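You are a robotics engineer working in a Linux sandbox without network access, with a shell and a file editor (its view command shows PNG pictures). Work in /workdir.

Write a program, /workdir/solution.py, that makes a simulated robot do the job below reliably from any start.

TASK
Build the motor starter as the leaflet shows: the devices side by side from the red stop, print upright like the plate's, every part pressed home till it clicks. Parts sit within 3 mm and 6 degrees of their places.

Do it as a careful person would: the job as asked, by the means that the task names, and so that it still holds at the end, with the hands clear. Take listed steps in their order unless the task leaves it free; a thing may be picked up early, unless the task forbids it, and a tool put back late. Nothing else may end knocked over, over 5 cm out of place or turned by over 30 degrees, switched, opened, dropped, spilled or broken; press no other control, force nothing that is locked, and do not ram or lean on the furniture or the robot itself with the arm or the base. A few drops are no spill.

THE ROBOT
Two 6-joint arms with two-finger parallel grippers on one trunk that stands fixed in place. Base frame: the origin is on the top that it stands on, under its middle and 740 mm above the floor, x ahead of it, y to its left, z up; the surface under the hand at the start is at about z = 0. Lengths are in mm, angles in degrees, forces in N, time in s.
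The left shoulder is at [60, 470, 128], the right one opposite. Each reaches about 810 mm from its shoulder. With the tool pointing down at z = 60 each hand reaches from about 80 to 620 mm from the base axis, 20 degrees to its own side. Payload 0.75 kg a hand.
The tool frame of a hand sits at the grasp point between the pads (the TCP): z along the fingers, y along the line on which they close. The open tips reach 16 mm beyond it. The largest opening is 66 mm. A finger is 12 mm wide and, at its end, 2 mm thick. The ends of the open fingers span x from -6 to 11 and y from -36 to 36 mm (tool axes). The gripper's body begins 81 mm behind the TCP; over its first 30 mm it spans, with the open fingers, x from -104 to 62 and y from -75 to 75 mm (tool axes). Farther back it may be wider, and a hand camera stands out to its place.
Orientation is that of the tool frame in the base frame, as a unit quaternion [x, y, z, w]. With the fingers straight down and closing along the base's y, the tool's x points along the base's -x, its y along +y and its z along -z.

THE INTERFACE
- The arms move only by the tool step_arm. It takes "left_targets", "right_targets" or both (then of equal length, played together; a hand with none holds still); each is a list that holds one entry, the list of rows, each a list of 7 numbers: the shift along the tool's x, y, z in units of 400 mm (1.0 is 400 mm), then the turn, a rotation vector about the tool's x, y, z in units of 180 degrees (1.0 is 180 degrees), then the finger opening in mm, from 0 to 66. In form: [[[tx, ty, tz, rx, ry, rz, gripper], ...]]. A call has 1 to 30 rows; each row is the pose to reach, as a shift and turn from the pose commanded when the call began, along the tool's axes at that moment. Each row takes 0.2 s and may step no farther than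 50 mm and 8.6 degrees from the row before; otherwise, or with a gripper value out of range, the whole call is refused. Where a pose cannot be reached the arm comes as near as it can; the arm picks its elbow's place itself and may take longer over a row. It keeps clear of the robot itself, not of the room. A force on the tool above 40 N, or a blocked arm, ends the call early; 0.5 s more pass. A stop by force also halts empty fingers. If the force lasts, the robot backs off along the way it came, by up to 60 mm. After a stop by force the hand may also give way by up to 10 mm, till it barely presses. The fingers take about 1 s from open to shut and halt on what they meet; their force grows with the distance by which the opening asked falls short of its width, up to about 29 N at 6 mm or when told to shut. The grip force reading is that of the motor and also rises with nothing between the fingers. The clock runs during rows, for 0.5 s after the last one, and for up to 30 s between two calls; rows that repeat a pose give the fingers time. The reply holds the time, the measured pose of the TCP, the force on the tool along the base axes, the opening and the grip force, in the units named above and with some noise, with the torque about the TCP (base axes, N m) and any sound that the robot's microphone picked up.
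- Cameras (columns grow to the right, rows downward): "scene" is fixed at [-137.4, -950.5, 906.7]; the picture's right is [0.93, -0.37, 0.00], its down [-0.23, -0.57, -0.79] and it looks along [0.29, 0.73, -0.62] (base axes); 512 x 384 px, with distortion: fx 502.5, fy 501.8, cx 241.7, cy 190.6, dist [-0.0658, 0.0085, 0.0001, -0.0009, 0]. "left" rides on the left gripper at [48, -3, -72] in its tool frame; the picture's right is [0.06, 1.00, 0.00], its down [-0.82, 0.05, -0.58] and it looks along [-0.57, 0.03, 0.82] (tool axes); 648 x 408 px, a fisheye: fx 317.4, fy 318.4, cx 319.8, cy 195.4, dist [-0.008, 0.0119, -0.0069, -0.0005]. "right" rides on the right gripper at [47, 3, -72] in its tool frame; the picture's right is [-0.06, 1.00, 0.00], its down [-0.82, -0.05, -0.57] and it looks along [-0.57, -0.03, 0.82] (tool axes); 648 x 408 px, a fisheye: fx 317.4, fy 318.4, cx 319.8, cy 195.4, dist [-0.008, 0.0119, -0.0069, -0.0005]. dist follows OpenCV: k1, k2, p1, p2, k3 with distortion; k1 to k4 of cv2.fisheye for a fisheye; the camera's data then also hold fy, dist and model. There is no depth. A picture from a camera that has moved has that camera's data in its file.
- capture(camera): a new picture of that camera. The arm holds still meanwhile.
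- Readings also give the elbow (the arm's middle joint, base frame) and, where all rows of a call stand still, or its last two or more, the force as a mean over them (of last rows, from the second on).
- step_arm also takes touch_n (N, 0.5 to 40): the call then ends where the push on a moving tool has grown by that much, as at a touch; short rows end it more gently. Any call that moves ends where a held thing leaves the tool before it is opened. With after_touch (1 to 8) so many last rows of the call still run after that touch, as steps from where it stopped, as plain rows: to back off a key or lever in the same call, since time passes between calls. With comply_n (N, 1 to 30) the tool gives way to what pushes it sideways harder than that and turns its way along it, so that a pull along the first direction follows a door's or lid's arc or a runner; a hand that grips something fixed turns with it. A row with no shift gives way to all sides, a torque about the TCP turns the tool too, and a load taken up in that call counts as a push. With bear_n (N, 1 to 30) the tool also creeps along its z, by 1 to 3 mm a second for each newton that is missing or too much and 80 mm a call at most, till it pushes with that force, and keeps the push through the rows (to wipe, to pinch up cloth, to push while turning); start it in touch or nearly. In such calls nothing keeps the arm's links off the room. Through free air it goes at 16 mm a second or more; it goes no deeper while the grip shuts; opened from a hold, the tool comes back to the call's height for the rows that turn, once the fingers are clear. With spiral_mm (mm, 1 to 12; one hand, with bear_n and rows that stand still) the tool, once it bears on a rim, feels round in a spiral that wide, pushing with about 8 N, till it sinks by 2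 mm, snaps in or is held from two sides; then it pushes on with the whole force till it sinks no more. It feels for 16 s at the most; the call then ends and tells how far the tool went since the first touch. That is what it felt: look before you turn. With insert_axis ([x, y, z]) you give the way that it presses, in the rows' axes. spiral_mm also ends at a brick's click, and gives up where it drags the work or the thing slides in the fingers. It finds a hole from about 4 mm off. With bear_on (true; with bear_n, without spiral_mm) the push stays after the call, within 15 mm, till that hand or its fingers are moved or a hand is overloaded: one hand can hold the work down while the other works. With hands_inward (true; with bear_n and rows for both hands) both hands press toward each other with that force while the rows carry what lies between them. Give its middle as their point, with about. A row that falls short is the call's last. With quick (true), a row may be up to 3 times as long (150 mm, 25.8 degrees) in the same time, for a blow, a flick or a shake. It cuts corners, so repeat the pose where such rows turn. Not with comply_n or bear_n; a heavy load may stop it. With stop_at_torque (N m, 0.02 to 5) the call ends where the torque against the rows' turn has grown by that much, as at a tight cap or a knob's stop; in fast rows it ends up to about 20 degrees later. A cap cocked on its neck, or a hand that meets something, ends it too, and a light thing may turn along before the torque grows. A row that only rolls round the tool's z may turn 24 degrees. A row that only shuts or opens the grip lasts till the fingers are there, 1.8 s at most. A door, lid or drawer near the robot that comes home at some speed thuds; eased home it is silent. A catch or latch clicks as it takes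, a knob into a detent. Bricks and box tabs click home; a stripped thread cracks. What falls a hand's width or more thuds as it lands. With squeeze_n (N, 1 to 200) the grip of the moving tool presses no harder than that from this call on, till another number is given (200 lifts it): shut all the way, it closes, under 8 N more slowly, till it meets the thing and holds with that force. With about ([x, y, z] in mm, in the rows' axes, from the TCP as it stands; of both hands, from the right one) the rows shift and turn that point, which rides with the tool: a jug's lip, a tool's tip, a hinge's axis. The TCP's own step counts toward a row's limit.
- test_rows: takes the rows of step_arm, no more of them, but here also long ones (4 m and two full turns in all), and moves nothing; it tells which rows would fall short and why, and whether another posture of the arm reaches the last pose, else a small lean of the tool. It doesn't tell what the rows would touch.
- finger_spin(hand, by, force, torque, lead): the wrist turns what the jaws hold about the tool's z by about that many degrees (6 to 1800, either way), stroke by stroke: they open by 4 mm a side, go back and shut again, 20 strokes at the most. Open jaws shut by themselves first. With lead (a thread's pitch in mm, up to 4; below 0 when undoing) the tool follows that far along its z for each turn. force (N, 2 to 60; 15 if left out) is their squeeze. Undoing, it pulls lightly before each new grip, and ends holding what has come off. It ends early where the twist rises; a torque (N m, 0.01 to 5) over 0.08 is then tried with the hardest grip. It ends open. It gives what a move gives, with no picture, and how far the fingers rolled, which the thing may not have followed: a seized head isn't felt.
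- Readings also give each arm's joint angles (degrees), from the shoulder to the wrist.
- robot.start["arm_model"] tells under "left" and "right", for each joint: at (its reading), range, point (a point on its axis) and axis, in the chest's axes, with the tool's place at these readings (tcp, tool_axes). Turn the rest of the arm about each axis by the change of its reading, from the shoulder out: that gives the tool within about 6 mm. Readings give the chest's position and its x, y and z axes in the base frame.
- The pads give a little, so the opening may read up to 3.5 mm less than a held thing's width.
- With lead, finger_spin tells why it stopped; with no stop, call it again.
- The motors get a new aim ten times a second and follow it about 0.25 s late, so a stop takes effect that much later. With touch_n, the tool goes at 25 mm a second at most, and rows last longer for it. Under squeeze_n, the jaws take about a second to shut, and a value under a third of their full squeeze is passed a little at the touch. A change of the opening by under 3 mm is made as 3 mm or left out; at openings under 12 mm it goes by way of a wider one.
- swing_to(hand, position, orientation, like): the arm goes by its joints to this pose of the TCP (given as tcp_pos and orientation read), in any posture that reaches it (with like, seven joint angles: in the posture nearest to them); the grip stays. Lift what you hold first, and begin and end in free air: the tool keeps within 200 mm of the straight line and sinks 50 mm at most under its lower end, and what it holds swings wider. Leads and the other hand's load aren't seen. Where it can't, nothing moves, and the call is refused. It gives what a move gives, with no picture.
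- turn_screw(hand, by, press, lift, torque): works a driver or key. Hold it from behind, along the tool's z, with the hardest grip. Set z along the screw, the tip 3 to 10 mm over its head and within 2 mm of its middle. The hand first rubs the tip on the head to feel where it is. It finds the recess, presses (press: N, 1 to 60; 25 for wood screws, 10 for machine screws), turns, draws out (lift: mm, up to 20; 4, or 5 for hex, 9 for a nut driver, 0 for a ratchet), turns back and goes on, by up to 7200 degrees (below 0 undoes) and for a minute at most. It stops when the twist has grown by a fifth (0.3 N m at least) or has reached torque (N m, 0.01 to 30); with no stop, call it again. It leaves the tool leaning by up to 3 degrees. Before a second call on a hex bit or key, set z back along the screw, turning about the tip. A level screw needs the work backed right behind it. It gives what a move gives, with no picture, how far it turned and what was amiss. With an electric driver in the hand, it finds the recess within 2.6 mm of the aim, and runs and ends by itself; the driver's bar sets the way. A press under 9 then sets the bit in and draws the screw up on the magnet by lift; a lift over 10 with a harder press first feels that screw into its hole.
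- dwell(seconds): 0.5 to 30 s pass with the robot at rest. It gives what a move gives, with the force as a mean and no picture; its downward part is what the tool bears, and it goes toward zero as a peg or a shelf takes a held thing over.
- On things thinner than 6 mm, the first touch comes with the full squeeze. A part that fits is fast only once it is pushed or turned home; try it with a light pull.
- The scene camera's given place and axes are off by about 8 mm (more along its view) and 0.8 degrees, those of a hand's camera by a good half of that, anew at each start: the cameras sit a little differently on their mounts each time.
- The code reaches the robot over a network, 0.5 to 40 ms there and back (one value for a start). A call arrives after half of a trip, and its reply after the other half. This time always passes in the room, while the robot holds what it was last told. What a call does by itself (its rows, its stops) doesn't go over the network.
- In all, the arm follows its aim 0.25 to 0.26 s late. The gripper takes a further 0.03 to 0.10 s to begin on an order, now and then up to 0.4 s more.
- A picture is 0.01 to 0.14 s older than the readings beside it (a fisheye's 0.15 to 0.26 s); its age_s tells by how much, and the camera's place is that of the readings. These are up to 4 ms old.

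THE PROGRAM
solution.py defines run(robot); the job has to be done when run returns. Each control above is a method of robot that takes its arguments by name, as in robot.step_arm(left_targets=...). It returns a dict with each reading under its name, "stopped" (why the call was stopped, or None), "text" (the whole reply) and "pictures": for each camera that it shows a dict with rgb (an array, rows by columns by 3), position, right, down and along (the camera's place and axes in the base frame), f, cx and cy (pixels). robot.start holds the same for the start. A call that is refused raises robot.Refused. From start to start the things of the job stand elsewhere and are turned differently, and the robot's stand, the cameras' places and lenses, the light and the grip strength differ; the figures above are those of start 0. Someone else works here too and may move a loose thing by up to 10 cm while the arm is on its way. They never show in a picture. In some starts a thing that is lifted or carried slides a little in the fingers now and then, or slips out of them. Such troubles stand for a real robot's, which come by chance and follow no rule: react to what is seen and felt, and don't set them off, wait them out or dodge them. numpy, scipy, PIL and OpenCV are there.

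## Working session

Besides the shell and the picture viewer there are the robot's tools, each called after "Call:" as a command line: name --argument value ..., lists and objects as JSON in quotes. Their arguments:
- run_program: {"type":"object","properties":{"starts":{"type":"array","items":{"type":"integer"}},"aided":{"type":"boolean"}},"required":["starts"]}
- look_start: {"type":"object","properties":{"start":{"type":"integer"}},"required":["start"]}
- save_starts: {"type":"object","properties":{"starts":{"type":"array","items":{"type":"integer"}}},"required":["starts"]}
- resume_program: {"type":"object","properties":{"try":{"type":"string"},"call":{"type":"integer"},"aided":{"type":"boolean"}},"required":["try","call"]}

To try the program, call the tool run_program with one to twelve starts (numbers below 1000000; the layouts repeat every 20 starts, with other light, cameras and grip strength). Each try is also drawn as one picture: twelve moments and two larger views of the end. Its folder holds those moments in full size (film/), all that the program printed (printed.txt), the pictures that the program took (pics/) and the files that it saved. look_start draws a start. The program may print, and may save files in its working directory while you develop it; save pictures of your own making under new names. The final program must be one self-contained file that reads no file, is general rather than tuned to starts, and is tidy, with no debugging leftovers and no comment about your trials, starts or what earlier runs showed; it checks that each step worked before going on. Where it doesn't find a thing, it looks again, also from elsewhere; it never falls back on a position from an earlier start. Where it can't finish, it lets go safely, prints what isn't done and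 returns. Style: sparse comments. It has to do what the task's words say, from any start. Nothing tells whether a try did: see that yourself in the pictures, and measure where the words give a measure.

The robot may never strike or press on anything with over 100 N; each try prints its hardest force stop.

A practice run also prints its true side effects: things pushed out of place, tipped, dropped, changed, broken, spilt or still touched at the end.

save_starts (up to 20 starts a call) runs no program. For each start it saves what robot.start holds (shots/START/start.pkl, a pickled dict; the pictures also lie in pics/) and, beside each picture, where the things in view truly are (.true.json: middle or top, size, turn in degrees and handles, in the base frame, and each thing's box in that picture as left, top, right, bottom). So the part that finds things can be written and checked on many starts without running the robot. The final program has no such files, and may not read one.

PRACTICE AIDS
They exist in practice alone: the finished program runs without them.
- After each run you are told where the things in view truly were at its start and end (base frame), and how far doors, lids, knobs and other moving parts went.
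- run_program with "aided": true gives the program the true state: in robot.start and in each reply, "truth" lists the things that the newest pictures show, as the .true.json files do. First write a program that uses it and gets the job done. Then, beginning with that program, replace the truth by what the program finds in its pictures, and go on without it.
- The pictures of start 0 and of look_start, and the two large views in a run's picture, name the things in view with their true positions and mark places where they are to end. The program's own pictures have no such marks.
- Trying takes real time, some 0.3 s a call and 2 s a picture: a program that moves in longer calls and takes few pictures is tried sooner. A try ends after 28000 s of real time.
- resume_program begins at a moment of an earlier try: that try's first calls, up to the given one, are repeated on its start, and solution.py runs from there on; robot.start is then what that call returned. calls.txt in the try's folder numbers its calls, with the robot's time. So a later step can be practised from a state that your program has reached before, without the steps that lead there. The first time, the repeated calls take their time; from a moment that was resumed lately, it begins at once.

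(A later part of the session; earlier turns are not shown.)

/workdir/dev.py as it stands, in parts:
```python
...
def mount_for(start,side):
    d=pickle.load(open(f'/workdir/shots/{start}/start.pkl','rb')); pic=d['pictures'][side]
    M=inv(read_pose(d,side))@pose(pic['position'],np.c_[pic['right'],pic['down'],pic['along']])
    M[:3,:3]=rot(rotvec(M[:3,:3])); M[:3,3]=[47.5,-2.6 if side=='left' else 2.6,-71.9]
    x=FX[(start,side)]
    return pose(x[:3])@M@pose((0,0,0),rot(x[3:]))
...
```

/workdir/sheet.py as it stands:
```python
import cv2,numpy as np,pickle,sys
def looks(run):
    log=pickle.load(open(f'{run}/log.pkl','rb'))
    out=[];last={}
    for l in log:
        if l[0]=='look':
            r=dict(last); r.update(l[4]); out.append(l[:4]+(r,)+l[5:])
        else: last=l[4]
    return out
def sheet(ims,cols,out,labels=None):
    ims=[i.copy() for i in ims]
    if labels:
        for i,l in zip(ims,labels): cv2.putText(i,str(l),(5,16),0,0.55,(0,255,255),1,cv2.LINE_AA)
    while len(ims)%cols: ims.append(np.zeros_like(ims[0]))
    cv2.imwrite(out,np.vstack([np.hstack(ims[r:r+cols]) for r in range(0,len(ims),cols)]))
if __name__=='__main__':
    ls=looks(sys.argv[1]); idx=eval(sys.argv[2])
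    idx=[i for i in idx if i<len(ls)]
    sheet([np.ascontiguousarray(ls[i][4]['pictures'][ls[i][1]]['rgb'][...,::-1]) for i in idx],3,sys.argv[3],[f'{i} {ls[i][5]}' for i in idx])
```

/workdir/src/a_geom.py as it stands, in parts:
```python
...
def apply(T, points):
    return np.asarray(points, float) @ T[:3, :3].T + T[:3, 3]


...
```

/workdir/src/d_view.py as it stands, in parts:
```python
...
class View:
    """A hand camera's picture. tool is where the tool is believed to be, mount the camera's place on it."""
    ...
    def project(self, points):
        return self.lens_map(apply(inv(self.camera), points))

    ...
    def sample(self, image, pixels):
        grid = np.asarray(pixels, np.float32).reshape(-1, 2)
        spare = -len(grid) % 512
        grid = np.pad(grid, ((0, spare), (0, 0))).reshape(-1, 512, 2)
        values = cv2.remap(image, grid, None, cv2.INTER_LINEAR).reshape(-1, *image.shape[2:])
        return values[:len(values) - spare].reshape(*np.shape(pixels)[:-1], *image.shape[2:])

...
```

```bash
cd /workdir && cat src/d_view.py && cat models0.py dev.py
```

```text
# ---------------------------------------------------------------- pictures

FINGER_EDGES = (((8.0, 0.0, 16.2), (-1.7, 0.0, 16.2), 0.15, 0.85, 1),
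                ((8.0, 2.3, 16.2), (19.27, 26.66, -40.0), 0.05, 0.85, -1),
                ((-1.7, -0.05, 16.2), (-23.74, 6.05, -45.0), 0.03, 0.95, 1))
FINGER_OUTLINE = ((-38, 10, -84), (-1.7, 0, 16.2), (8, 0, 16.2), (8, 2.3, 16.2), (19.3, 26.7, -40),
                  (25, 30, -47), (26, 90, -47))


class Body:
    def __init__(self, shape, T=None, name=""):
        self.shape, self.T, self.name = shape, T, name


class View:
    """A hand camera's picture. tool is where the tool is believed to be, mount the camera's place on it."""

    def __init__(self, picture, tool, mount, gap):
        self.rgb, self.lens = picture["rgb"], picture
        self.tool, self.mount, self.gap = tool, mount, gap
        self.tones = cv2.GaussianBlur(16 * np.sqrt(self.rgb.astype(np.float32) + 10), (0, 0), 0.7)
        self.clear = self.clear_mask()

    @property
    def camera(self):
        return self.tool @ self.mount

    def lens_map(self, points):
        radius = np.hypot(points[..., 0], points[..., 1]) + 1e-9
        angle = np.minimum(np.arctan2(radius, points[..., 2]), 1.5)
        scale = angle * np.polyval([*self.lens["dist"][3::-1], 1], angle ** 2) / radius
        return np.stack([self.lens["f"] * scale * points[..., 0] + self.lens["cx"],
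                         self.lens["fy"] * scale * points[..., 1] + self.lens["cy"]], -1)

    def project(self, points):
        return self.lens_map(apply(inv(self.camera), points))

    def clear_mask(self):
        """Pixels that show neither the fingers nor the lens's dark border."""
        height, width = self.rgb.shape[:2]
        mask = np.zeros((height, width), np.uint8)
        cv2.circle(mask, (round(self.lens["cx"]), round(self.lens["cy"])), round(self.lens["f"] * 1.04), 1, -1)
        corners = np.array(FINGER_OUTLINE, float) + (0, self.gap / 2, 0)
        outline = np.concatenate([np.linspace(a, b, 12) for a, b in zip(corners, corners[1:])])
        for side in (-1, 1):
            polygon = self.lens_map(apply(inv(self.mount), outline * (1, side, 1)))
            polygon = np.vstack([polygon, [width / 2 + side * width, 2 * height]])
            cv2.fillPoly(mask, [np.round(polygon).astype(np.int32)], 0)
        return cv2.erode(mask, np.ones((7, 7), np.uint8), borderValue=0).astype(np.float32)

    def sample(self, image, pixels):
        grid = np.asarray(pixels, np.float32).reshape(-1, 2)
        spare = -len(grid) % 512
        grid = np.pad(grid, ((0, spare), (0, 0))).reshape(-1, 512, 2)
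        values = cv2.remap(image, grid, None, cv2.INTER_LINEAR).reshape(-1, *image.shape[2:])
        return values[:len(values) - spare].reshape(*np.shape(pixels)[:-1], *image.shape[2:])

    def unhidden(self, points, bodies):
        eye = self.camera[:3, 3]
        seen = self.sample(self.clear, self.project(points)) > 0.99
        for body in bodies:
            back = inv(body.T)
            far = norm(points[seen] - eye, axis=1)
            seen[seen] = body.shape.hits(apply(back, eye), apply(back, points[seen])) * far > far - 0.5
        return seen

    def edge_peaks(self, ends, reach):
        """Looks across each projected edge piece; gives its normal, and the offsets and weights of the steps there."""
        along = ends[:, 1] - ends[:, 0]
        normal = along[:, ::-1] * (-1, 1) / norm(along, axis=1)[:, None]
        offsets = np.arange(-reach - 2, reach + 3)
        spots = ends[:, None, 0] + np.linspace(0.1, 0.9, 5)[:, None] * along[:, None]
        grid = spots[:, :, None] + offsets[:, None] * normal[:, None, None]
        profile = self.sample(self.tones, grid).mean(1)
        slope = (profile[:, 2:] - profile[:, :-2]) / 2
        grey = slope.mean(2)
        strength = np.sqrt(grey ** 2 + ((slope - grey[..., None]) ** 2).sum(2))
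        left, middle, right = strength[:, :-2], strength[:, 1:-1], strength[:, 2:]
        peak = (middle > left) & (middle >= right) & (self.sample(self.clear, grid[:, 2, 2:-2]) > 0.5)
        place = offsets[2:-2] + np.clip((left - right) / np.minimum(2 * (left - 2 * middle + right), -1e-6), -1, 1)
        return normal, place, np.where(peak, middle ** 2 / (middle ** 2 + 9), 0)

    def visible_edges(self, bodies, others):
        edges = np.concatenate([apply(body.T, body.shape.edges) for body in bodies])
        ends = self.project(edges)
        edges = edges[norm(ends[:, 1] - ends[:, 0], axis=1) > 1.5]
        return edges[self.unhidden(edges.mean(1), [*bodies, *others])] if len(edges) else edges


class Fit:
    """Moves bodies as one till their edges lie on the picture's. spread is how far they may go (mm, degrees)."""

    def __init__(self, view, bodies, others, pivot, spread, reaches=(10, 5, 3)):
        self.six, self.support, self.count = np.zeros(6), 0.0, 0
        self.pivot = pivot
        prior = np.diag(1 / np.maximum(spread, 1e-4) ** 2)
        self.information = prior
        for reach in reaches:
            moved = [Body(body.shape, self.move @ body.T) for body in bodies]
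            edges = view.visible_edges(moved, others)
            self.count = len(edges)
            if self.count < 8:
                self.support = 0.0
                return
            ends = view.project(edges)
            normal, place, weight = view.edge_peaks(ends, reach)
            weight *= np.minimum(norm(ends[:, 1] - ends[:, 0], axis=1) / 6, 1)[:, None] ** 0.5
            points = apply(inv(self.move), edges.mean(1))
            base = view.project(edges.mean(1))

            def offset(six):
                return ((view.project(apply(self.moved_by(six), points)) - base) * normal).sum(1)

            slopes = np.stack([offset(self.six + 0.01 * e) for e in np.eye(6)], 1) / 0.01
            for width in np.geomspace(reach / 2, max(reach / 4, 0.7), 6):
                miss = place - offset(self.six)[:, None]
                belief = weight * np.exp(-0.5 * (miss / width) ** 2)
                trust = belief.sum(1) / (belief.sum(1) + 0.25)
                pull = (belief * miss).sum(1) / (belief.sum(1) + 1e-9)
                scaled = slopes.T * trust / (1.5 * width) ** 2
                self.information = scaled @ slopes + prior
                self.six = self.six + np.linalg.solve(self.information, scaled @ pull - prior @ self.six)
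            self.support = float((belief.max(1)).mean())

    def moved_by(self, six):
        return self.pivot @ motion(six) @ inv(self.pivot)

    @property
    def move(self):
        return self.moved_by(self.six)

GREY=(130,134,142); WHITE=(235,235,230); BLACK=(40,40,42); LIGHT=(205,205,200); BLUE=(35,75,175)
def device(w,l,notch,foot,body,colour,fl=None):
    fl=l if fl is None else fl
    return [box(w,l,foot,body,colour)]+[box(w,(fl-notch)/2,0,foot,colour,y=s*(fl+notch)/4) for s in (-1,1)]
def rims(w,l,t,z0,z1,colour,ends=0):
    return [box(t,l-ends,z0,z1,colour,x=s*(w+t)/2) for s in (-1,1)]+[box(w-ends,t,z0,z1,colour,y=s*(l+t)/2) for s in (-1,1)]
def screws(xs,y,z,r=2.5): return [(x,s*y,z,r) for x in xs for s in (-1,1)]
P0=dict(
 breaker=dict(w=52,l=80,notch=37,foot=5,body=49,nl=45,top=67,lw=48,ll=7,ly=-8,lt=73,pl=10,py=16,pw=50,sx=16,sy=31,sr=2.5),
 holder=dict(w=18,l=80,notch=37,foot=5,body=49,nl=45,top=65,pw=13,pl=31,t=2,rim=70,sy=31,sr=2.5),
 contactor=dict(w=45,l=80,notch=37,foot=5,body=45,nl=46,top=64,pw=31,pl=37,t=2.5,rim=68,sx=15,sy=32,sr=2.5),
 timer=dict(w=18,l=80,notch=37,foot=5,body=49,nl=45,top=65,dy=-6,dr=6.5,pw=15,pl=11,py=15,sy=31,sr=2.5),
 socket=dict(w=28,l=58,notch=37,foot=5,body=33,pw=22,pl=29,t=2.5,rim=38,sx=8.5,sy=24,sr=2.5),
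 terminal=dict(w=12,l=50,notch=37,foot=5,body=31,nl=40,top=45,sy=12,sr=4),
 stop=dict(w=14,l=46,notch=37,foot=5,body=33,pw=9,pl=29,t=2,rim=38),
 carrier=dict(w=12,l=30,h=22),
 aux=dict(w=30,l=36,h=23,pw=8,sx=8,sy=11,sr=2.2),
 relay=dict(w=21,l=28,h=34,pw=8,pl=9),
 marker=dict(w=8,l=28,h=22,pw=5,pl=23),
 board=dict(w=240,l=280,h=8,pw=110,pl=16,py=-125),
 plate=dict(w=300,l=136,h=6,rw=280,rl=35,rt=13,fl=4.5,sx=-133,sw=10,sl=44,st=47,pw=290,pl=15,py=-56,s0=-105,s1=0,s2=105,sr=3.5,sz=8),
)
def build(name,p):
    g=type('p',(),p)
    if name in('breaker','holder','contactor','timer','socket','terminal','stop'):
        c=dict(breaker=LIGHT,holder=GREY,contactor=BLACK,timer=BLUE,socket=BLACK,terminal=GREY,stop=(190,170,125))[name]
        b=device(g.w,g.l,g.notch,g.foot,g.body,c); pr=[]; r=[]
        top=g.body
        if 'nl' in p: b.append(box(g.w,g.nl,g.body,g.top,c)); top=g.top
        if 'rim' in p: b+=rims(g.pw,g.pl,g.t,top,g.rim,c)
        if 'sy' in p: r+=screws((-g.sx,0,g.sx) if 'sx' in p else (0,),g.sy,(g.top+.1 if name=='terminal' else g.body+.6),g.sr)
        if name=='breaker': b.append(box(g.lw,g.ll,g.top,g.lt,BLACK,y=g.ly))
        if name in('breaker','timer'): pr.append(box(g.pw,g.pl,g.top,g.top,WHITE,y=g.py))
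        if name=='timer': r.append((0,g.dy,67,g.dr))
        return b,pr,r
    if name in('carrier','aux','relay','marker','board'):
        c=dict(carrier=(50,140,70),aux=GREY,relay=(220,105,35),marker=(210,175,40),board=(50,90,150))[name]
        b=[box(g.w,g.l,0,g.h,c)]; pr=[]; r=[]
        if 'pw' in p: pr.append(box(g.pw,p.get('pl',g.pw),g.h,g.h,WHITE,y=p.get('py',0)))
        if 'sx' in p: r=screws((-g.sx,g.sx),g.sy,g.h+.6,g.sr)
        return b,pr,r
    if name=='plate':
        c=(160,162,165)
        b=[box(g.w,g.l,0,g.h,c),box(g.sw,g.sl,g.h,g.st,(190,40,35),x=g.sx)]+[box(g.rw,g.fl,g.rt-1,g.rt,c,y=s*(g.rl-g.fl)/2) for s in (-1,1)]
        return b,[box(g.pw,g.pl,g.h,g.h,WHITE,y=g.py)],[(x,0,g.sz,g.sr) for x in (g.s0,g.s1,g.s2)]
import sys,pickle,glob,time
for f in ('a_geom','b_shape','d_view'): exec(open(f'/workdir/src/{f}.py').read())
exec(open('/workdir/models0.py').read())
from sheet import looks, sheet
np.set_printoptions(precision=2,suppress=True,linewidth=170)
NAMES={'circuit breaker':'breaker','fuse holder':'holder','rail contactor':'contactor','blue timer':'timer','relay socket':'socket','grey terminal':'terminal','blue terminal':'terminal','earth terminal':'terminal','end stop':'stop','fuse carrier':'carrier','auxiliary block':'aux','orange relay':'relay','yellow marker':'marker','mounting plate':'plate','terminal kit board':'board','switchgear kit board':'board'}
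FX=pickle.load(open('/workdir/tmp/fing.pkl','rb'))[1]
def read_pose(d,side): return pose(d[side+'_tcp_pos'],Rotation.from_quat(d[side+'_orientation']).as_matrix())
def mount_for(start,side):
    d=pickle.load(open(f'/workdir/shots/{start}/start.pkl','rb')); pic=d['pictures'][side]
    M=inv(read_pose(d,side))@pose(pic['position'],np.c_[pic['right'],pic['down'],pic['along']])
    M[:3,:3]=rot(rotvec(M[:3,:3])); M[:3,3]=[47.5,-2.6 if side=='left' else 2.6,-71.9]
    x=FX[(start,side)]
    return pose(x[:3])@M@pose((0,0,0),rot(x[3:]))
def draw(view,bodies,k=1,others=(),col=(0,0,255)):
    im=cv2.resize(np.ascontiguousarray(view.rgb[...,::-1]),None,fx=k,fy=k,interpolation=cv2.INTER_CUBIC)
    e=view.project(view.visible_edges(bodies,others))
    for a,b in e:
        m=(a+b)/2; a=m+(a-m)*.5; b=m+(b-m)*.5
        cv2.line(im,tuple(np.round(((a+.5)*k-.5)*16).astype(int)),tuple(np.round(((b+.5)*k-.5)*16).astype(int)),col,1,cv2.LINE_AA,4)
    cs,_=cv2.findContours(cv2.resize(view.clear.astype(np.uint8),None,fx=k,fy=k,interpolation=0),cv2.RETR_LIST,cv2.CHAIN_APPROX_NONE)
    cv2.drawContours(im,cs,-1,(0,160,0),1)
    return im
```

```bash
cd /workdir && cat base.py e3.py sheet.py ba.py fing.py
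```

```text
import numpy as np, cv2, pickle, time
from scipy.spatial.transform import Rotation as Rot

DOWN = np.array([[-1.,0,0],[0,1,0],[0,0,-1]])
def Rz(d): return Rot.from_euler('z', d, degrees=True).as_matrix()
def Ry(d): return Rot.from_euler('y', d, degrees=True).as_matrix()
def Rx(d): return Rot.from_euler('x', d, degrees=True).as_matrix()

LOG=[]
class Arm:
    def __init__(s, robot, side):
        s.r=robot; s.side=side
        s.read(robot.start)
        s.cp=s.p.copy(); s.cR=s.R.copy(); s.g=66.
    def read(s, rep):
        s.rep=rep
        k=s.side
        if k+'_tcp_pos' not in rep: return
        s.p=np.array(rep[k+'_tcp_pos'],float); s.R=Rot.from_quat(rep[k+'_orientation']).as_matrix()
        s.f=np.array(rep[k+'_force']); s.gap=rep[k+'_finger_gap']; s.q=np.array(rep[k+'_joint angles'])
    def go(s,p,R=None,g=None,step=40,dstep=8,hold=0,**kw):
        R=s.cR if R is None else R; g=s.g if g is None else g
        p=np.array(p,float)
        while True:
            d=s.cR.T@(p-s.cp); rv=Rot.from_matrix(s.cR.T@R).as_rotvec(degrees=True)
            n=max(1,int(np.ceil(max(np.linalg.norm(d)/step,np.linalg.norm(rv)/dstep))))
            m=min(n,30-hold)
            rows=[list(d*i/n/400)+list(rv*i/n/180)+[g] for i in range(1,m+1)]
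            rows+= [rows[-1]]*hold
            rows=[[float(v) for v in r] for r in rows]
            rep=s.r.step_arm(**{s.side+'_targets':[rows]},**kw)
            s.cp=s.cp+s.cR@d*m/n; s.cR=s.cR@Rot.from_rotvec(rv*m/n,degrees=True).as_matrix(); s.g=g
            s.read(rep)
            LOG.append(('go',s.side,s.cp.copy(),s.cR.copy(),{k:v for k,v in rep.items() if k!='pictures'}))
            if rep['stopped'] or m==n: return rep
    def look(s,tag=''):
        rep=s.r.capture(camera=s.side)
        LOG.append(('look',s.side,s.cp.copy(),s.cR.copy(),rep,tag))
        return rep['pictures'][s.side]
def dump():
    pickle.dump(LOG,open('log.pkl','wb'))
def run(robot):
    L=Arm(robot,'left'); R=Arm(robot,'right')
    t0=time.time()
    np.set_printoptions(precision=2,suppress=True)
    for A,y in ((L,100),(R,-100)):
        A.go([200,y*3,200],Ry(20)@DOWN)
        A.go([120,y*2,120],Ry(20)@DOWN)
        for g in (66,50,36,22,0):
            A.go(A.cp,g=g,hold=3)
            print(A.side,g,A.gap,A.rep[A.side+'_gripper_force'])
            A.look(f'gap{g}')
        A.go([200,y*3,200],DOWN,g=66)
    R.go([270,-100,150],Rz(90)@DOWN)
    R.go([270,-100,80],hold=3)
    def show(tag):
        print(tag,R.rep['t'],R.p-[270,-100,80],'cmd',R.cp-[270,-100,80],'rot',Rot.from_matrix(R.R@R.cR.T).as_rotvec(degrees=True),'F',R.f)
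    show('arr')
    for i in range(2):
        R.read(robot.dwell(seconds=2)); show('dwell')
    for ax in range(3):
        for d in [1]*6+[-2]*6+[2]*3:
            R.go(R.cp+np.eye(3)[ax]*d); show(f'{ax} {d}')
    print(time.time()-t0)
    dump()
import cv2,numpy as np,pickle,sys
def looks(run):
    log=pickle.load(open(f'{run}/log.pkl','rb'))
    out=[];last={}
    for l in log:
        if l[0]=='look':
            r=dict(last); r.update(l[4]); out.append(l[:4]+(r,)+l[5:])
        else: last=l[4]
    return out
def sheet(ims,cols,out,labels=None):
    ims=[i.copy() for i in ims]
    if labels:
        for i,l in zip(ims,labels): cv2.putText(i,str(l),(5,16),0,0.55,(0,255,255),1,cv2.LINE_AA)
    while len(ims)%cols: ims.append(np.zeros_like(ims[0]))
    cv2.imwrite(out,np.vstack([np.hstack(ims[r:r+cols]) for r in range(0,len(ims),cols)]))
if __name__=='__main__':
    ls=looks(sys.argv[1]); idx=eval(sys.argv[2])
    idx=[i for i in idx if i<len(ls)]
    sheet([np.ascontiguousarray(ls[i][4]['pictures'][ls[i][1]]['rgb'][...,::-1]) for i in idx],3,sys.argv[3],[f'{i} {ls[i][5]}' for i in idx])
from dev import *
import json, scipy.sparse as sp, scipy.sparse.linalg as spl, copy
def anchors(shape):
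    mid=shape.edges.mean(1); src=-np.ones(len(mid),int); t=np.zeros((len(mid),3))
    for i,(lo,hi) in enumerate(zip(shape.lo,shape.hi)):
        on=(np.abs(mid-lo)<1e-6)|(np.abs(mid-hi)<1e-6); ins=((mid>lo-1e-6)&(mid<hi+1e-6)).all(1)
        k=(on.sum(1)>=2)&ins&(src<0); src[k]=i; t[k]=(mid[k]-lo)/np.maximum(hi-lo,1e-9)
    for j in np.where(src<0)[0]:
        r=np.argmin(np.abs(norm(shape.rings[:,:3]-mid[j],axis=1)-shape.rings[:,3])); src[j]=-2-r; t[j]=(mid[j]-shape.rings[r,:3])/shape.rings[r,3]
    return src,t
def mids(parts,src,t):
    lo,hi,_=(np.array(v,float) for v in zip(*parts[0],*parts[1])); rings=np.array(parts[2],float).reshape(-1,4)
    out=np.zeros((len(src),3)); k=src>=0
    out[k]=lo[src[k]]+t[k]*(hi-lo)[src[k]]
    if (~k).any(): out[~k]=rings[-2-src[~k],:3]+t[~k]*rings[-2-src[~k],3:]
    return out
def run_ba(P,build,scenes,reaches,fixed=()):
    # scenes: list of (bodies, views)
    keys=[(n,k) for n in P for k in P[n] if (n,k) not in fixed]; col={k:i for i,k in enumerate(keys)}
    Pstart=copy.deepcopy(P)
    for reach in reaches:
        S={n:Shape(*build(n,p),step=8 if n in('board','plate') else 4) for n,p in P.items()}
        D={}
        for n in P:
            src,t=anchors(S[n]); m0=mids(S[n].parts,src,t)
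            D[n]=[(col[(n,k)],(mids(build(n,{**P[n],k:P[n][k]+.01}),src,t)-m0)/.01) for k in P[n] if (n,k) in col]
        nv=len(keys); blocks=[]; idx={}
        for bodies,views in scenes:
            for b in bodies: b.shape=S[b.name]; idx[id(b)]=nv; nv+=3
            for v in views: idx[id(v)]=nv; nv+=6
        rows=[];cols=[];vals=[];PL=[];W=[];n0=0
        for bodies,views in scenes:
          for v in views:
            for b in bodies:
                e=apply(b.T,b.shape.edges); ends=v.project(e)
                k=np.where((norm(ends[:,1]-ends[:,0],axis=1)>2.5)&(norm(e.mean(1)-v.camera[:3,3],axis=1)<(420 if b.name in('board','plate') else 260)))[0]
                if len(k): k=k[v.unhidden(e[k].mean(1),bodies)]
                if len(k)<3: continue
                n,pl,w=v.edge_peaks(ends[k],reach); p=e[k].mean(1); base=v.project(p)
                G=np.stack([((v.project(p+.01*a)-base)*n).sum(1)/.01 for a in np.eye(3)],1)
                def put(c,val): rows.append(n0+np.arange(len(k))); cols.append(np.full(len(k),c)); vals.append(val)
                for c,dm in D[b.name]: put(c,(G*(dm[k]@b.T[:3,:3].T)).sum(1))
                c=idx[id(b)]; put(c,G[:,0]); put(c+1,G[:,1]); put(c+2,np.radians(np.cross(p-b.T[:3,3],G)[:,2]))
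                c=idx[id(v)]; cr=np.radians(np.cross(p-v.tool[:3,3],G))
                for a in range(3): put(c+a,-G[:,a]); put(c+3+a,-cr[:,a])
                PL.append(pl);W.append(w);n0+=len(k)
        J=sp.csr_matrix((np.concatenate(vals),(np.concatenate(rows),np.concatenate(cols))),shape=(n0,nv)); PL=np.vstack(PL); W=np.vstack(W)
        prior=np.full(nv,1/4.); x0=np.zeros(nv)
        for bodies,views in scenes:
            for b in bodies:
                prior[idx[id(b)]:idx[id(b)]+3]=1e6 if b.name=='plate' else 10
                if not hasattr(b,'T0'): b.T0=b.T.copy()
                x0[idx[id(b)]:idx[id(b)]+3]=[*(b.T0-b.T)[:2,3],wrap(yaw_of(b.T0)-yaw_of(b.T))]
        x=np.zeros(nv)
        for width in np.geomspace(reach/2,max(reach/4,.7),5):
            miss=PL-(J@x)[:,None]; bel=W*np.exp(-.5*(miss/width)**2); tr=bel.sum(1)/(bel.sum(1)+.25); pull=(bel*miss).sum(1)/(bel.sum(1)+1e-9)
            A=J.T@sp.diags(tr/width**2)
            x+=np.linalg.solve((A@J).toarray()+np.diag(prior),A@pull-prior*(x-x0))
        for k in keys: P[k[0]][k[1]]=float(P[k[0]][k[1]]+x[col[k]])
        for bodies,views in scenes:
            for b in bodies: c=idx[id(b)]; b.T=flat(b.T[0,3]+x[c],b.T[1,3]+x[c+1],b.T[2,3],yaw_of(b.T)+x[c+2])
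            for v in views: c=idx[id(v)]; v.tool=pose(v.tool[:3,3]+x[c:c+3],rot(x[c+3:c+6])@v.tool[:3,:3])
        print(reach,n0,'support',bel.max(1).mean(),'rms',np.sqrt((tr*pull**2).sum()/tr.sum()),flush=True)
    for n in P: print(n,{k:round(v,2) for k,v in P[n].items()})
if __name__=='__main__':
    ls=looks('runs/003_start3')
    truth=json.load(open('shots/3/pics/000_scene.true.json'))['things']+[{'name':'terminal kit board','centre':[289,-328,4],'yaw':-93,'foot_top_z':[0,8]},{'name':'switchgear kit board','centre':[316,271,4],'yaw':-86,'foot_top_z':[0,8]}]
    bodies=[Body(None,flat(*t['centre'][:2],t['foot_top_z'][0],t['yaw']),NAMES[t['name']]) for t in truth]
    M={s:mount_for(3,s) for s in('left','right')}
    views=[View(ls[i][4]['pictures'][ls[i][1]],T,M[ls[i][1]],66) for i,T,s in pickle.load(open('tmp/poses3.pkl','rb'))]
    for v in views[36:]: v.clear=np.minimum(v.clear,np.roll(v.clear,-12,0))
    P=copy.deepcopy(P0)
    P['board'].update(pw=120,py=-130,pl=13); P['plate'].update(s0=-100,s2=100,sx=-130,pw=284,py=-57)
    run_ba(P,build,[(bodies,views)],(8,8,6,5,4,4,3,3,3),fixed=[('board','w'),('board','l'),('board','h'),('plate','w'),('plate','l')])
    for b in bodies: print(b.name,b.T[:3,3],round(yaw_of(b.T),2))
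    pickle.dump((P,[(b.name,b.T) for b in bodies],[v.camera for v in views]),open('tmp/ba3.pkl','wb'))
    def crop(i,x0,y0): return draw(views[i],bodies,3)[y0*3:y0*3+648,x0*3:x0*3+648]
    sheet([crop(12,200,30),crop(13,220,70),crop(14,210,40),crop(17,210,70),crop(4,230,50),crop(51,230,10),crop(39,200,40),crop(57,190,0),crop(34,230,110)],3,'tmp/a.png')
import sys,pickle,glob
exec(open('src/a_geom.py').read())
from sheet import looks, sheet
np.set_printoptions(precision=2,suppress=True,linewidth=160)
def project(pic,P):
    r=np.hypot(P[...,0],P[...,1])+1e-9; th=np.arctan2(r,P[...,2]); t2=th*th; k=pic['dist']
    s=th*(1+t2*(k[0]+t2*(k[1]+t2*(k[2]+t2*k[3]))))/r
    return np.stack([pic['f']*s*P[...,0]+pic['cx'],pic['fy']*s*P[...,1]+pic['cy']],-1)
data=[]  # (key, pic, gap, mount)
def add(key,d,side):
    pic=d['pictures'][side];T=pose(d[side+'_tcp_pos'],Rot.from_quat(d[side+'_orientation']).as_matrix())
    C=pose(pic['position'],np.c_[pic['right'],pic['down'],pic['along']])
    M=inv(T)@C; M[:3,:3]=rot(rotvec(M[:3,:3])); M[:3,3]=[47.5,-2.6 if side=='left' else 2.6,-71.9]
    data.append((key,pic,d[side+'_finger_gap'],M))
Rot=Rotation
for i in range(20):
    d=pickle.load(open(f'shots/{i}/start.pkl','rb'))
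    for side in ('left','right'): add((i,side),d,side)
for i in (8,18):
    for l in looks(f'runs/004_start{i}'):
        if l[5]!='gap0': add((i,l[1]),l[4],l[1])
V={'A':[8.39,-0.08,11.34],'B':[-1.37,-.07,11.46],'A2':[8.4,1.5,11.4],'E':[18.1,24.62,-39.93],'G':[-14,4,-45],'D':[9.97,5.91,-47.44],'C':[2.19,1.71,-6.68],'H':[11,7,-57]}
lines=[('A','B',.15,.85,1),('A2','E',.05,.85,1),('B','G',.03,.95,1)]
names=['A','B','A2','E','G']
def pts(Vv,gap):
    a=[];b=[];sg=[]
    for s in (-1,1):
        for li,(p,q,t0,t1,_) in enumerate(lines):
            n=5 if li==0 else 20
            t=np.linspace(t0,t1,n)[:,None]
            P=np.array(Vv[p])*(1-t)+np.array(Vv[q])*t; Q=P+(np.array(Vv[q])-Vv[p])*0.01
            for X,o in ((P,a),(Q,b)):
                o.append((X+[0,gap/2,0])*[1,s,1])
            sg+= [s*(-1 if li==1 else 1)]*n
    return np.vstack(a),np.vstack(b),np.array(sg)
def measure(pic,M,gap,L):
    a,b,sg=pts(V,gap); u=project(pic,apply(inv(M),a)); v=project(pic,apply(inv(M),b))
    t=(v-u); t/=norm(t,axis=1)[:,None]; n=np.c_[-t[:,1],t[:,0]]*sg[:,None]
    d=np.arange(-L,L+1)
    g=cv2.GaussianBlur(pic['rgb'].max(2).astype(np.float32),(0,0),0.8)
    X=(u[:,None]+d[None,:,None]*n[:,None]).astype(np.float32)
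    pr=cv2.remap(g,X[...,0],X[...,1],cv2.INTER_LINEAR,borderMode=cv2.BORDER_REPLICATE)
    gr=np.gradient(pr,axis=1)
    sc=gr*(np.minimum.accumulate(-pr,axis=1)>-1e9)
    k=np.clip(np.argmax(gr*np.exp(-np.maximum(np.roll(pr,3,1)-60,0)/20),1),1,2*L-1); i=np.arange(len(k))
    den=gr[i,k-1]-2*gr[i,k]+gr[i,k+1]
    off=np.clip(0.5*(gr[i,k-1]-gr[i,k+1])/np.minimum(den,-1e-6),-1,1)
    ok=(gr[i,k]>6)&(u[:,1]<400)&(u[:,0]>30)&(u[:,0]<618)
    return u+(d[k]+off)[:,None]*n,n,ok
keys=sorted(set(d[0] for d in data)); X={k:np.zeros(6) for k in keys}
def resid(Vv,x,d,m):
    a,_,_=pts(Vv,d[2]); M=pose(x[:3])@d[3]@pose((0,0,0),rot(x[3:]))
    return ((project(d[1],apply(inv(M),a))-m[0])*m[1]).sum(1)*m[2]
for it,L in enumerate((25,20,12,8,5,4,4)):
    ms=[measure(d[1],pose(X[d[0]][:3])@d[3]@pose((0,0,0),rot(X[d[0]][3:])),d[2],L) for d in data]
    def unpack(z): return {n:z[3*i:3*i+3] for i,n in enumerate(names)},{k:z[15+6*i:21+6*i] for i,k in enumerate(keys)}
    z0=np.r_[np.concatenate([V[n] for n in names]),np.concatenate([X[k] for k in keys])]
    def f(z):
        Vv,Xx=unpack(z)
        r=[resid(Vv,Xx[d[0]],d,m) for d,m in zip(data,ms)]
        r=np.concatenate(r); r=r/np.sqrt(1+(r/(L/6))**2)
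        return np.r_[r*.5,np.concatenate([Xx[k]/[3,3,3,.4,.4,.4] for k in keys]),(z[:15]-z0[:15])*.1,(Vv['A2'][2]-Vv['A'][2])*10,(Vv['B'][2]-Vv['A'][2])*3,(Vv['A2'][0]-Vv['A'][0])*10,(Vv['E'][2]+40)*10,(Vv['G'][2]+45)*10]
    s=least_squares(f,z0,max_nfev=6)
    Vv,X=unpack(s.x); V.update(Vv)
    r=np.concatenate([resid(V,X[d[0]],d,m)[m[2]] for d,m in zip(data,ms)])
    print(L,np.median(abs(r)),np.percentile(abs(r),90),{n:V[n] for n in names})
for k in keys: print(k,X[k])
A=np.array([X[k] for k in keys]); print(A.mean(0),A.std(0))
pickle.dump((V,X),open('tmp/fing.pkl','wb'))
ims=[]
for d in data[40:52]:
    im=np.ascontiguousarray(d[1]['rgb'][...,::-1]); x=X[d[0]]
    for u in project(d[1],apply(inv(pose(x[:3])@d[3]@pose((0,0,0),rot(x[3:]))),pts(V,d[2])[0])): cv2.circle(im,(int(u[0]*16),int(u[1]*16)),16,(0,0,255),-1,cv2.LINE_AA,4)
    ims.append(im)
sheet(ims[:9],3,'tmp/a.png')
```

View /workdir/start0/pics/000_scene.png

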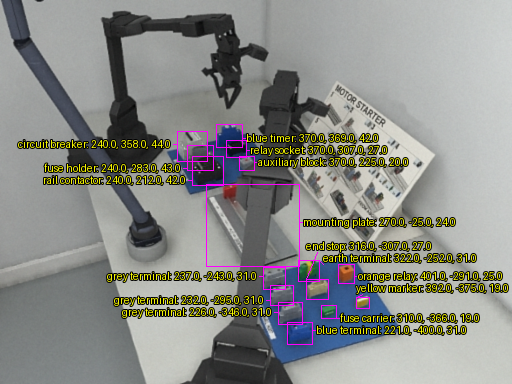

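```bash
cd /workdir && python3 -c "
from sheet import *
ls=looks('runs/003_start3')
print([(i,l[1],l[5]) for i,l in enumerate(ls)])
" && cat e2.py && python3 sheet.py runs/003_start3 "[0,1,12,28,30,32,34,36,39]" tmp/a.png; cat shots/0/pics/000_scene.true.json | head -c 2500
```

```text
[(0, 'left', 'br_0_24'), (1, 'left', 'fh_0_24'), (2, 'left', 'co_0_24'), (3, 'left', 'ax_0_24'), (4, 'left', 'so_0_24'), (5, 'left', 'ti_0_24'), (6, 'left', 'br_0_-12'), (7, 'left', 'fh_0_-12'), (8, 'left', 'co_0_-12'), (9, 'left', 'ax_0_-12'), (10, 'left', 'so_0_-12'), (11, 'left', 'ti_0_-12'), (12, 'left', 'br_-90_-15'), (13, 'left', 'fh_-90_-15'), (14, 'left', 'co_-90_-15'), (15, 'left', 'ax_-90_-15'), (16, 'left', 'so_-90_-15'), (17, 'left', 'ti_-90_-15'), (18, 'left', 'br_90_-15'), (19, 'left', 'fh_90_-15'), (20, 'left', 'co_90_-15'), (21, 'left', 'ax_90_-15'), (22, 'left', 'so_90_-15'), (23, 'left', 'ti_90_-15'), (24, 'left', 'br_90_24'), (25, 'left', 'fh_90_24'), (26, 'left', 'co_90_24'), (27, 'left', 'ax_90_24'), (28, 'left', 'so_90_24'), (29, 'left', 'ti_90_24'), (30, 'left', 'plL100_0_24'), (31, 'left', 'plL30_0_24'), (32, 'left', 'plL-50_0_24'), (33, 'left', 'plL100_90_0'), (34, 'left', 'plL30_90_0'), (35, 'left', 'plL-50_90_0'), (36, 'right', 'g_0_24'), (37, 'right', 'bl_0_24'), (38, 'right', 'fc_0_24'), (39, 'right', 'es_0_24'), (40, 'right', 'or_0_24'), (41, 'right', 'ym_0_24'), (42, 'right', 'g_0_-12'), (43, 'right', 'bl_0_-12'), (44, 'right', 'fc_0_-12'), (45, 'right', 'es_0_-12'), (46, 'right', 'or_0_-12'), (47, 'right', 'ym_0_-12'), (48, 'right', 'g_-90_-15'), (49, 'right', 'bl_-90_-15'), (50, 'right', 'fc_-90_-15'), (51, 'right', 'es_-90_-15'), (52, 'right', 'or_-90_-15'), (53, 'right', 'ym_-90_-15'), (54, 'right', 'g_90_-15'), (55, 'right', 'bl_90_-15'), (56, 'right',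 'fc_90_-15'), (57, 'right', 'es_90_-15'), (58, 'right', 'or_90_-15'), (59, 'right', 'ym_90_-15'), (60, 'right', 'g_90_24'), (61, 'right', 'bl_90_24'), (62, 'right', 'fc_90_24'), (63, 'right', 'es_90_24'), (64, 'right', 'or_90_24'), (65, 'right', 'ym_90_24'), (66, 'right', 'plR-140_90_0'), (67, 'right', 'plR-60_90_0'), (68, 'right', 'plR20_90_0'), (69, 'right', 'plR100_90_0'), (70, 'right', 'plR-140_0_24'), (71, 'right', 'plR-60_0_24'), (72, 'right', 'plR20_0_24'), (73, 'right', 'plR100_0_24'), (74, 'right', 'plR-140_0_-12'), (75, 'right', 'plR-60_0_-12'), (76, 'right', 'plR20_0_-12'), (77, 'right', 'plR100_0_-12'), (78, 'right', 'plR-140_-90_0'), (79, 'right', 'plR-60_-90_0'), (80, 'right', 'plR20_-90_0'), (81, 'right', 'plR100_-90_0')]
def run(robot):
    L=Arm(robot,'left'); R=Arm(robot,'right')
    t0=time.time()
    def view(A,target,yaw,tilt,dist,zmin,tag):
        Rt=Rz(yaw)@Ry(tilt)@DOWN
        d=np.array([-np.sin(np.radians(24)),0,np.cos(np.radians(24))])
        while True:
            p=np.array(target)-Rt@d*dist-Rt@np.array([48,0,-72])
            if p[2]>=zmin: break
            dist+=5
        if abs(Rot.from_matrix(A.cR.T@Rt).magnitude())>0.3 and A.cp[2]<150:
            A.go(A.cp+[0,0,150-A.cp[2]])
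            A.go([p[0],p[1],max(150,p[2])],Rt)
        rep=A.go(p,Rt,hold=1)
        print(tag,p.round(),A.p,rep['stopped'],[k for k in rep if 'reach' in k])
        A.look(tag)
    L.go([250,330,220],DOWN); R.go([250,-300,220],DOWN)
    for yaw,tilt in [(0,24),(0,-12),(-90,-15),(90,-15),(90,24)]:
        for n,t in [('br',(243,337,50)),('fh',(248,262,50)),('co',(253,191,50)),('ax',(382,213,20)),('so',(376,295,30)),('ti',(372,357,50))]:
            view(L,t,yaw,tilt,110,112,f'{n}_{yaw}_{tilt}')
    for yaw,tilt in [(0,24),(90,0)]:
        for y in (100,30,-50):
            view(L,(270,y,15),yaw,tilt,150,112 if y>60 else 70,f'plL{y}_{yaw}_{tilt}')
        L.go([270,100,160])
    L.go([250,330,220],DOWN)
    for yaw,tilt in [(0,24),(0,-12),(-90,-15),(90,-15),(90,24)]:
        for n,t in [('g',(210,-296,35)),('bl',(205,-401,35)),('fc',(292,-363,20)),('es',(297,-275,30)),('or',(379,-282,25)),('ym',(375,-367,20))]:
            view(R,t,yaw,tilt,110,85,f'{n}_{yaw}_{tilt}')
    R.go([270,-200,160])
    for yaw,tilt in [(90,0),(0,24),(0,-12),(-90,0)]:
        for y in (-140,-60,20,100):
            view(R,(270,y,15),yaw,tilt,120,112 if y>60 else 70,f'plR{y}_{yaw}_{tilt}')
        R.go([270,-100,160])
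    print(time.time()-t0)
    dump()
{"time_s": 0.0, "things": [{"name": "circuit breaker", "centre": [240.0, 358.0, 44.0], "size": [52.0, 80.0, 73.0], "yaw": -87.0, "tilt": 0, "foot_top_z": [8.0, 81.0], "box": [177, 131, 207, 161]}, {"name": "fuse holder", "centre": [240.0, 283.0, 43.0], "size": [18.0, 80.0, 70.0], "yaw": -94.0, "tilt": 0, "foot_top_z": [8.0, 78.0], "box": [187, 145, 213, 170]}, {"name": "rail contactor", "centre": [240.0, 212.0, 42.0], "size": [45.0, 80.0, 68.0], "yaw": -88.0, "tilt": 0, "foot_top_z": [8.0, 77.0], "box": [192, 156, 223, 185]}, {"name": "blue timer", "centre": [370.0, 369.0, 42.0], "size": [18.0, 80.0, 67.0], "yaw": -92.0, "tilt": 0, "foot_top_z": [8.0, 75.0], "box": [216, 124, 242, 147]}, {"name": "relay socket", "centre": [370.0, 307.0, 27.0], "size": [28.0, 58.0, 38.0], "yaw": -85.0, "tilt": 0, "foot_top_z": [8.0, 46.0], "box": [226, 140, 246, 157]}, {"name": "grey terminal", "centre": [237.0, -243.0, 31.0], "size": [12.0, 50.0, 46.0], "yaw": -93.0, "tilt": 0, "foot_top_z": [8.0, 55.0], "box": [263, 267, 285, 289]}, {"name": "grey terminal", "centre": [232.0, -295.0, 31.0], "size": [12.0, 50.0, 46.0], "yaw": -100.0, "tilt": 0, "foot_top_z": [8.0, 55.0], "box": [270, 285, 293, 305]}, {"name": "grey terminal", "centre": [226.0, -346.0, 31.0], "size": [12.0, 50.0, 46.0], "yaw": -94.0, "tilt": 0, "foot_top_z": [8.0, 55.0], "box": [278, 302, 302, 324]}, {"name": "blue terminal", "centre": [221.0, -400.0, 31.0], "size": [12.0, 50.0, 46.0], "yaw": -98.0, "tilt": 0, "foot_top_z": [8.0, 55.0], "box": [287, 322, 312, 344]}, {"name": "earth terminal", "centre": [322.0, -252.0, 31.0], "size": [12.0, 50.0, 46.0], "yaw": -91.0, "tilt": 0, "foot_top_z": [8.0, 55.0], "box": [298, 260, 319, 281]}, {"name": "end stop", "centre": [316.0, -307.0, 27.0],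 "size": [14.0, 46.0, 38.0], "yaw": -93.0, "tilt": 0, "foot_top_z": [8.0, 46.0], "box": [306, 279, 328, 299]}, {"name": "fuse carrier", "centre": [310.0, -366.0, 19.0], "size": [12.0, 30.0, 22.0], "yaw": -92.0, "tilt": 0, "foot_top_z": [8.0, 30.0], "box": [321, 305, 336, 318]}, {"name": "auxiliary block", "centre": [370.0, 225.0, 20.0], "size": [30.0, 36.0, 24.0], "yaw": -86.0, "tilt": 0, "foot_top_z": [8.0, 32.0], "box": [239, 156, 254, 170]}, {"name": "orange relay", "centre": [401.0, -291.0, 25.0], "size": [21.0, 28.0, 34.0], "yaw": -92.0, "tilt": 0, "foot_top_z": [8.0, 42.0], "box": [338, 264, 354, 283]}, {"name": "yellow marker", "centre": [392.0, -375.0, 19.0], "size": [8.0, 28.0, 22.0], "yaw": -92.0, "tilt": 0, "foot_to
```

View /workdir/tmp/a.png

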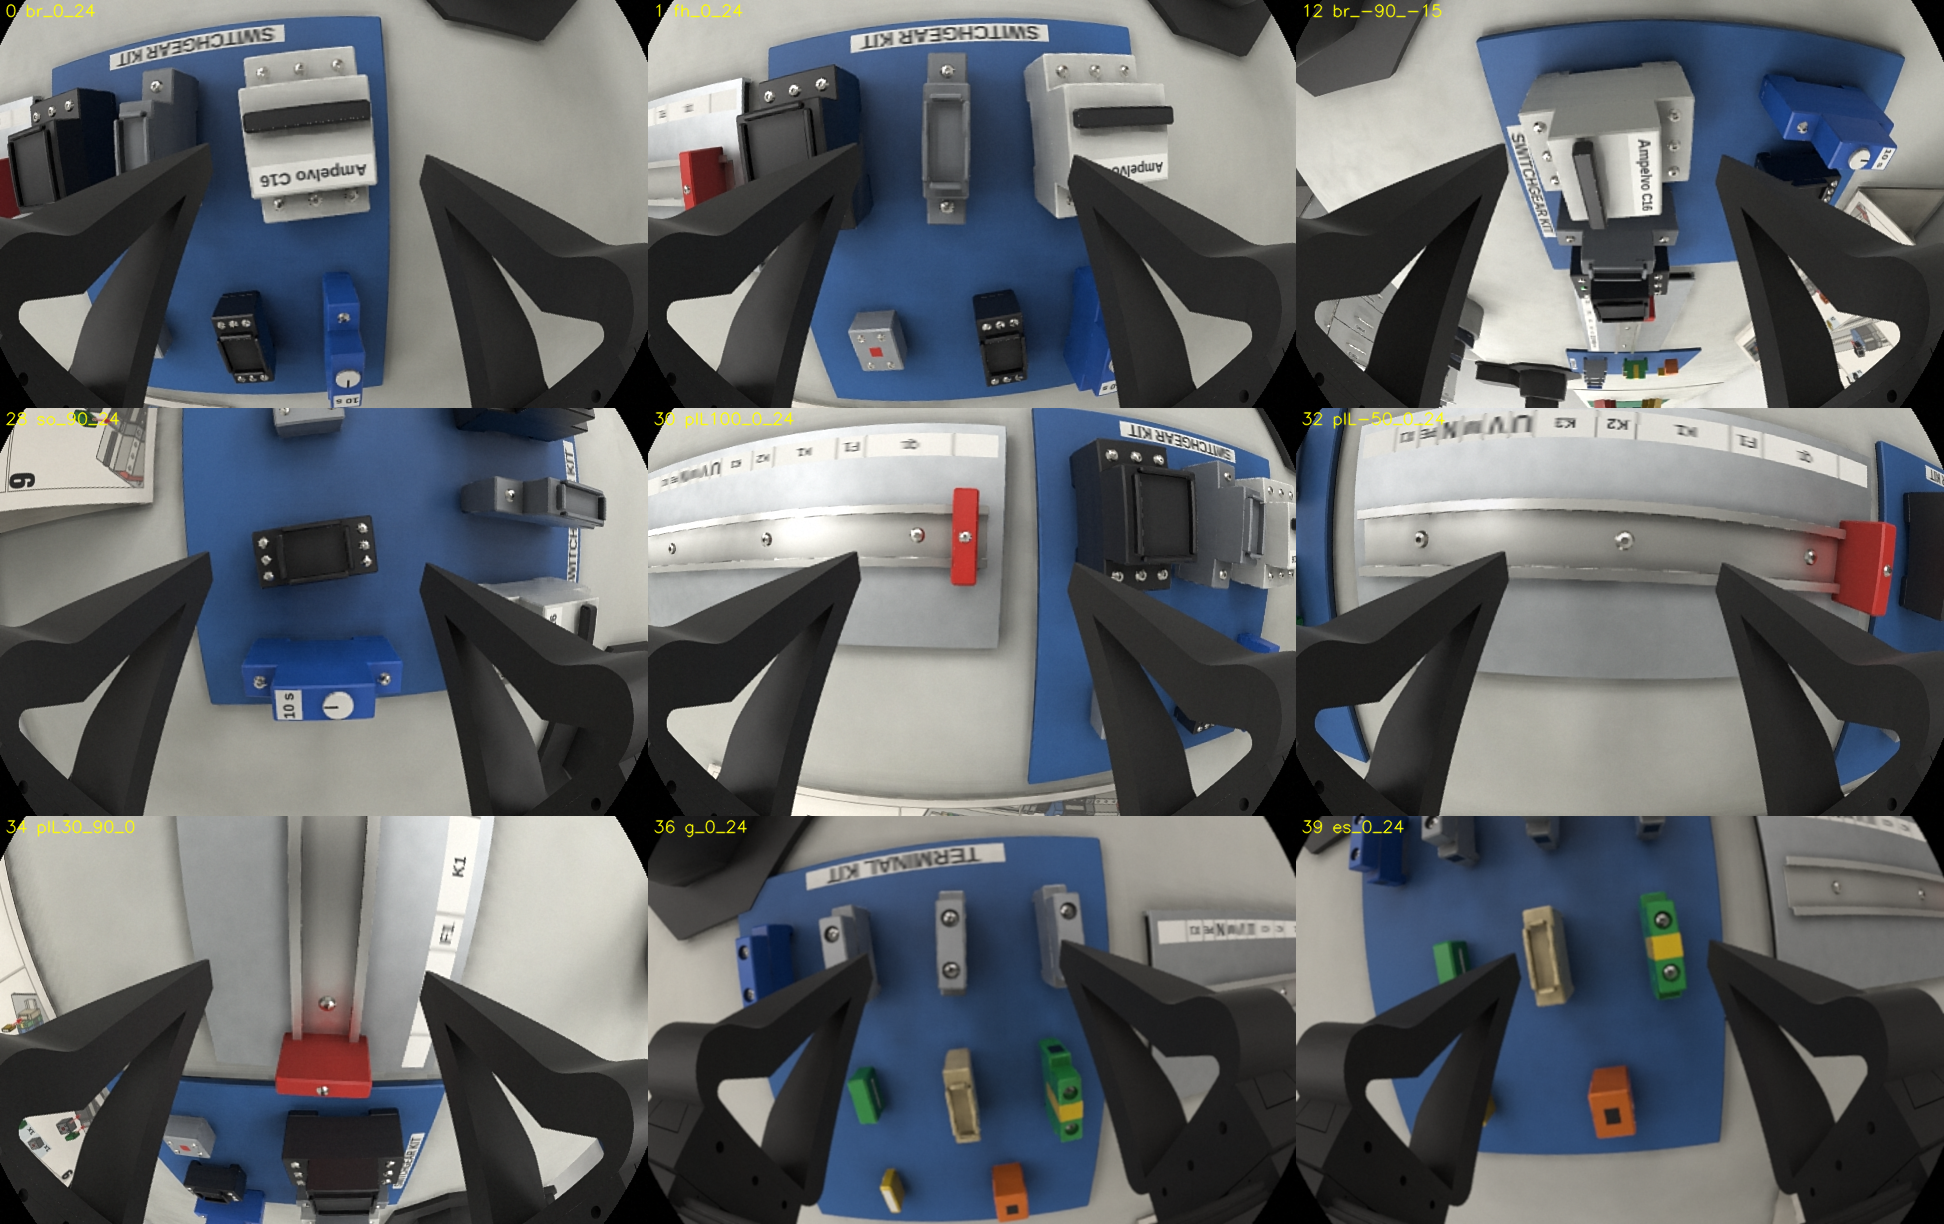

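```bash
cd /workdir && cat > ortho.py <<'EOF'
from dev import *
ls=looks('runs/003_start3')
P,B,C=pickle.load(open('tmp/ba3.pkl','rb'))
ids=[i for i,T,s in pickle.load(open('tmp/poses3.pkl','rb'))]
M={s:mount_for(3,s) for s in('left','right')}
views={i:View(ls[i][4]['pictures'][ls[i][1]],c@inv(M[ls[i][1]]),M[ls[i][1]],66) for i,c in zip(ids,C)}
Tp=[T for n,T in B if n=='plate'][0]
print(Tp,P['plate'])
def ortho(v,T,z,k=4,w=165,h=80):
    x,y=np.meshgrid(np.arange(-w,w,1/k),np.arange(h,-h,-1/k))
    pts=apply(T,np.stack([x,y,np.full_like(x,z)],-1))
    im=v.sample(v.rgb,v.project(pts))[...,::-1].copy()
    return im
if __name__=='__main__':
    z=float(sys.argv[1]); ims=[]
    for i in eval(sys.argv[2]):
        im=ortho(views[i],Tp,z,3,160,76)
        for x in range(-150,151,10): cv2.line(im,(int((x+160)*3),440),(int((x+160)*3),456 if x%50 else 430),(0,0,255),1)
        cv2.rectangle(im,(30,24),(930,432),(0,255,0),1)
        ims.append(im)
    sheet(ims,2,'tmp/a.png',eval(sys.argv[2]))
EOF
python3 ortho.py 8 "[30,31,32,34,70,71,72,73]"
```

```text
[[  0.   1.   0. 270.]
 [ -1.   0.  -0. -25.]
 [ -0.   0.   1.   0.]
 [  0.   0.   0.   1.]] {'w': 300, 'l': 136, 'h': 11.017281393507043, 'rw': 278.72497273970424, 'rl': 34.9763771577832, 'rt': 18.97816596611964, 'fl': 4.902828336214577, 'sx': -127.66898222399635, 'sw': 11.68079141547092, 'sl': 45.701349174334936, 'st': 48.2024241088906, 'pw': 290.6597111908154, 'pl': 14.269723877092531, 'py': -54.331422331425514, 's0': -99.61590597614206, 's1': -0.6228822146647313, 's2': 99.9146655948325, 'sr': 3.1417286224076717, 'sz': 12.58697597009183}
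```

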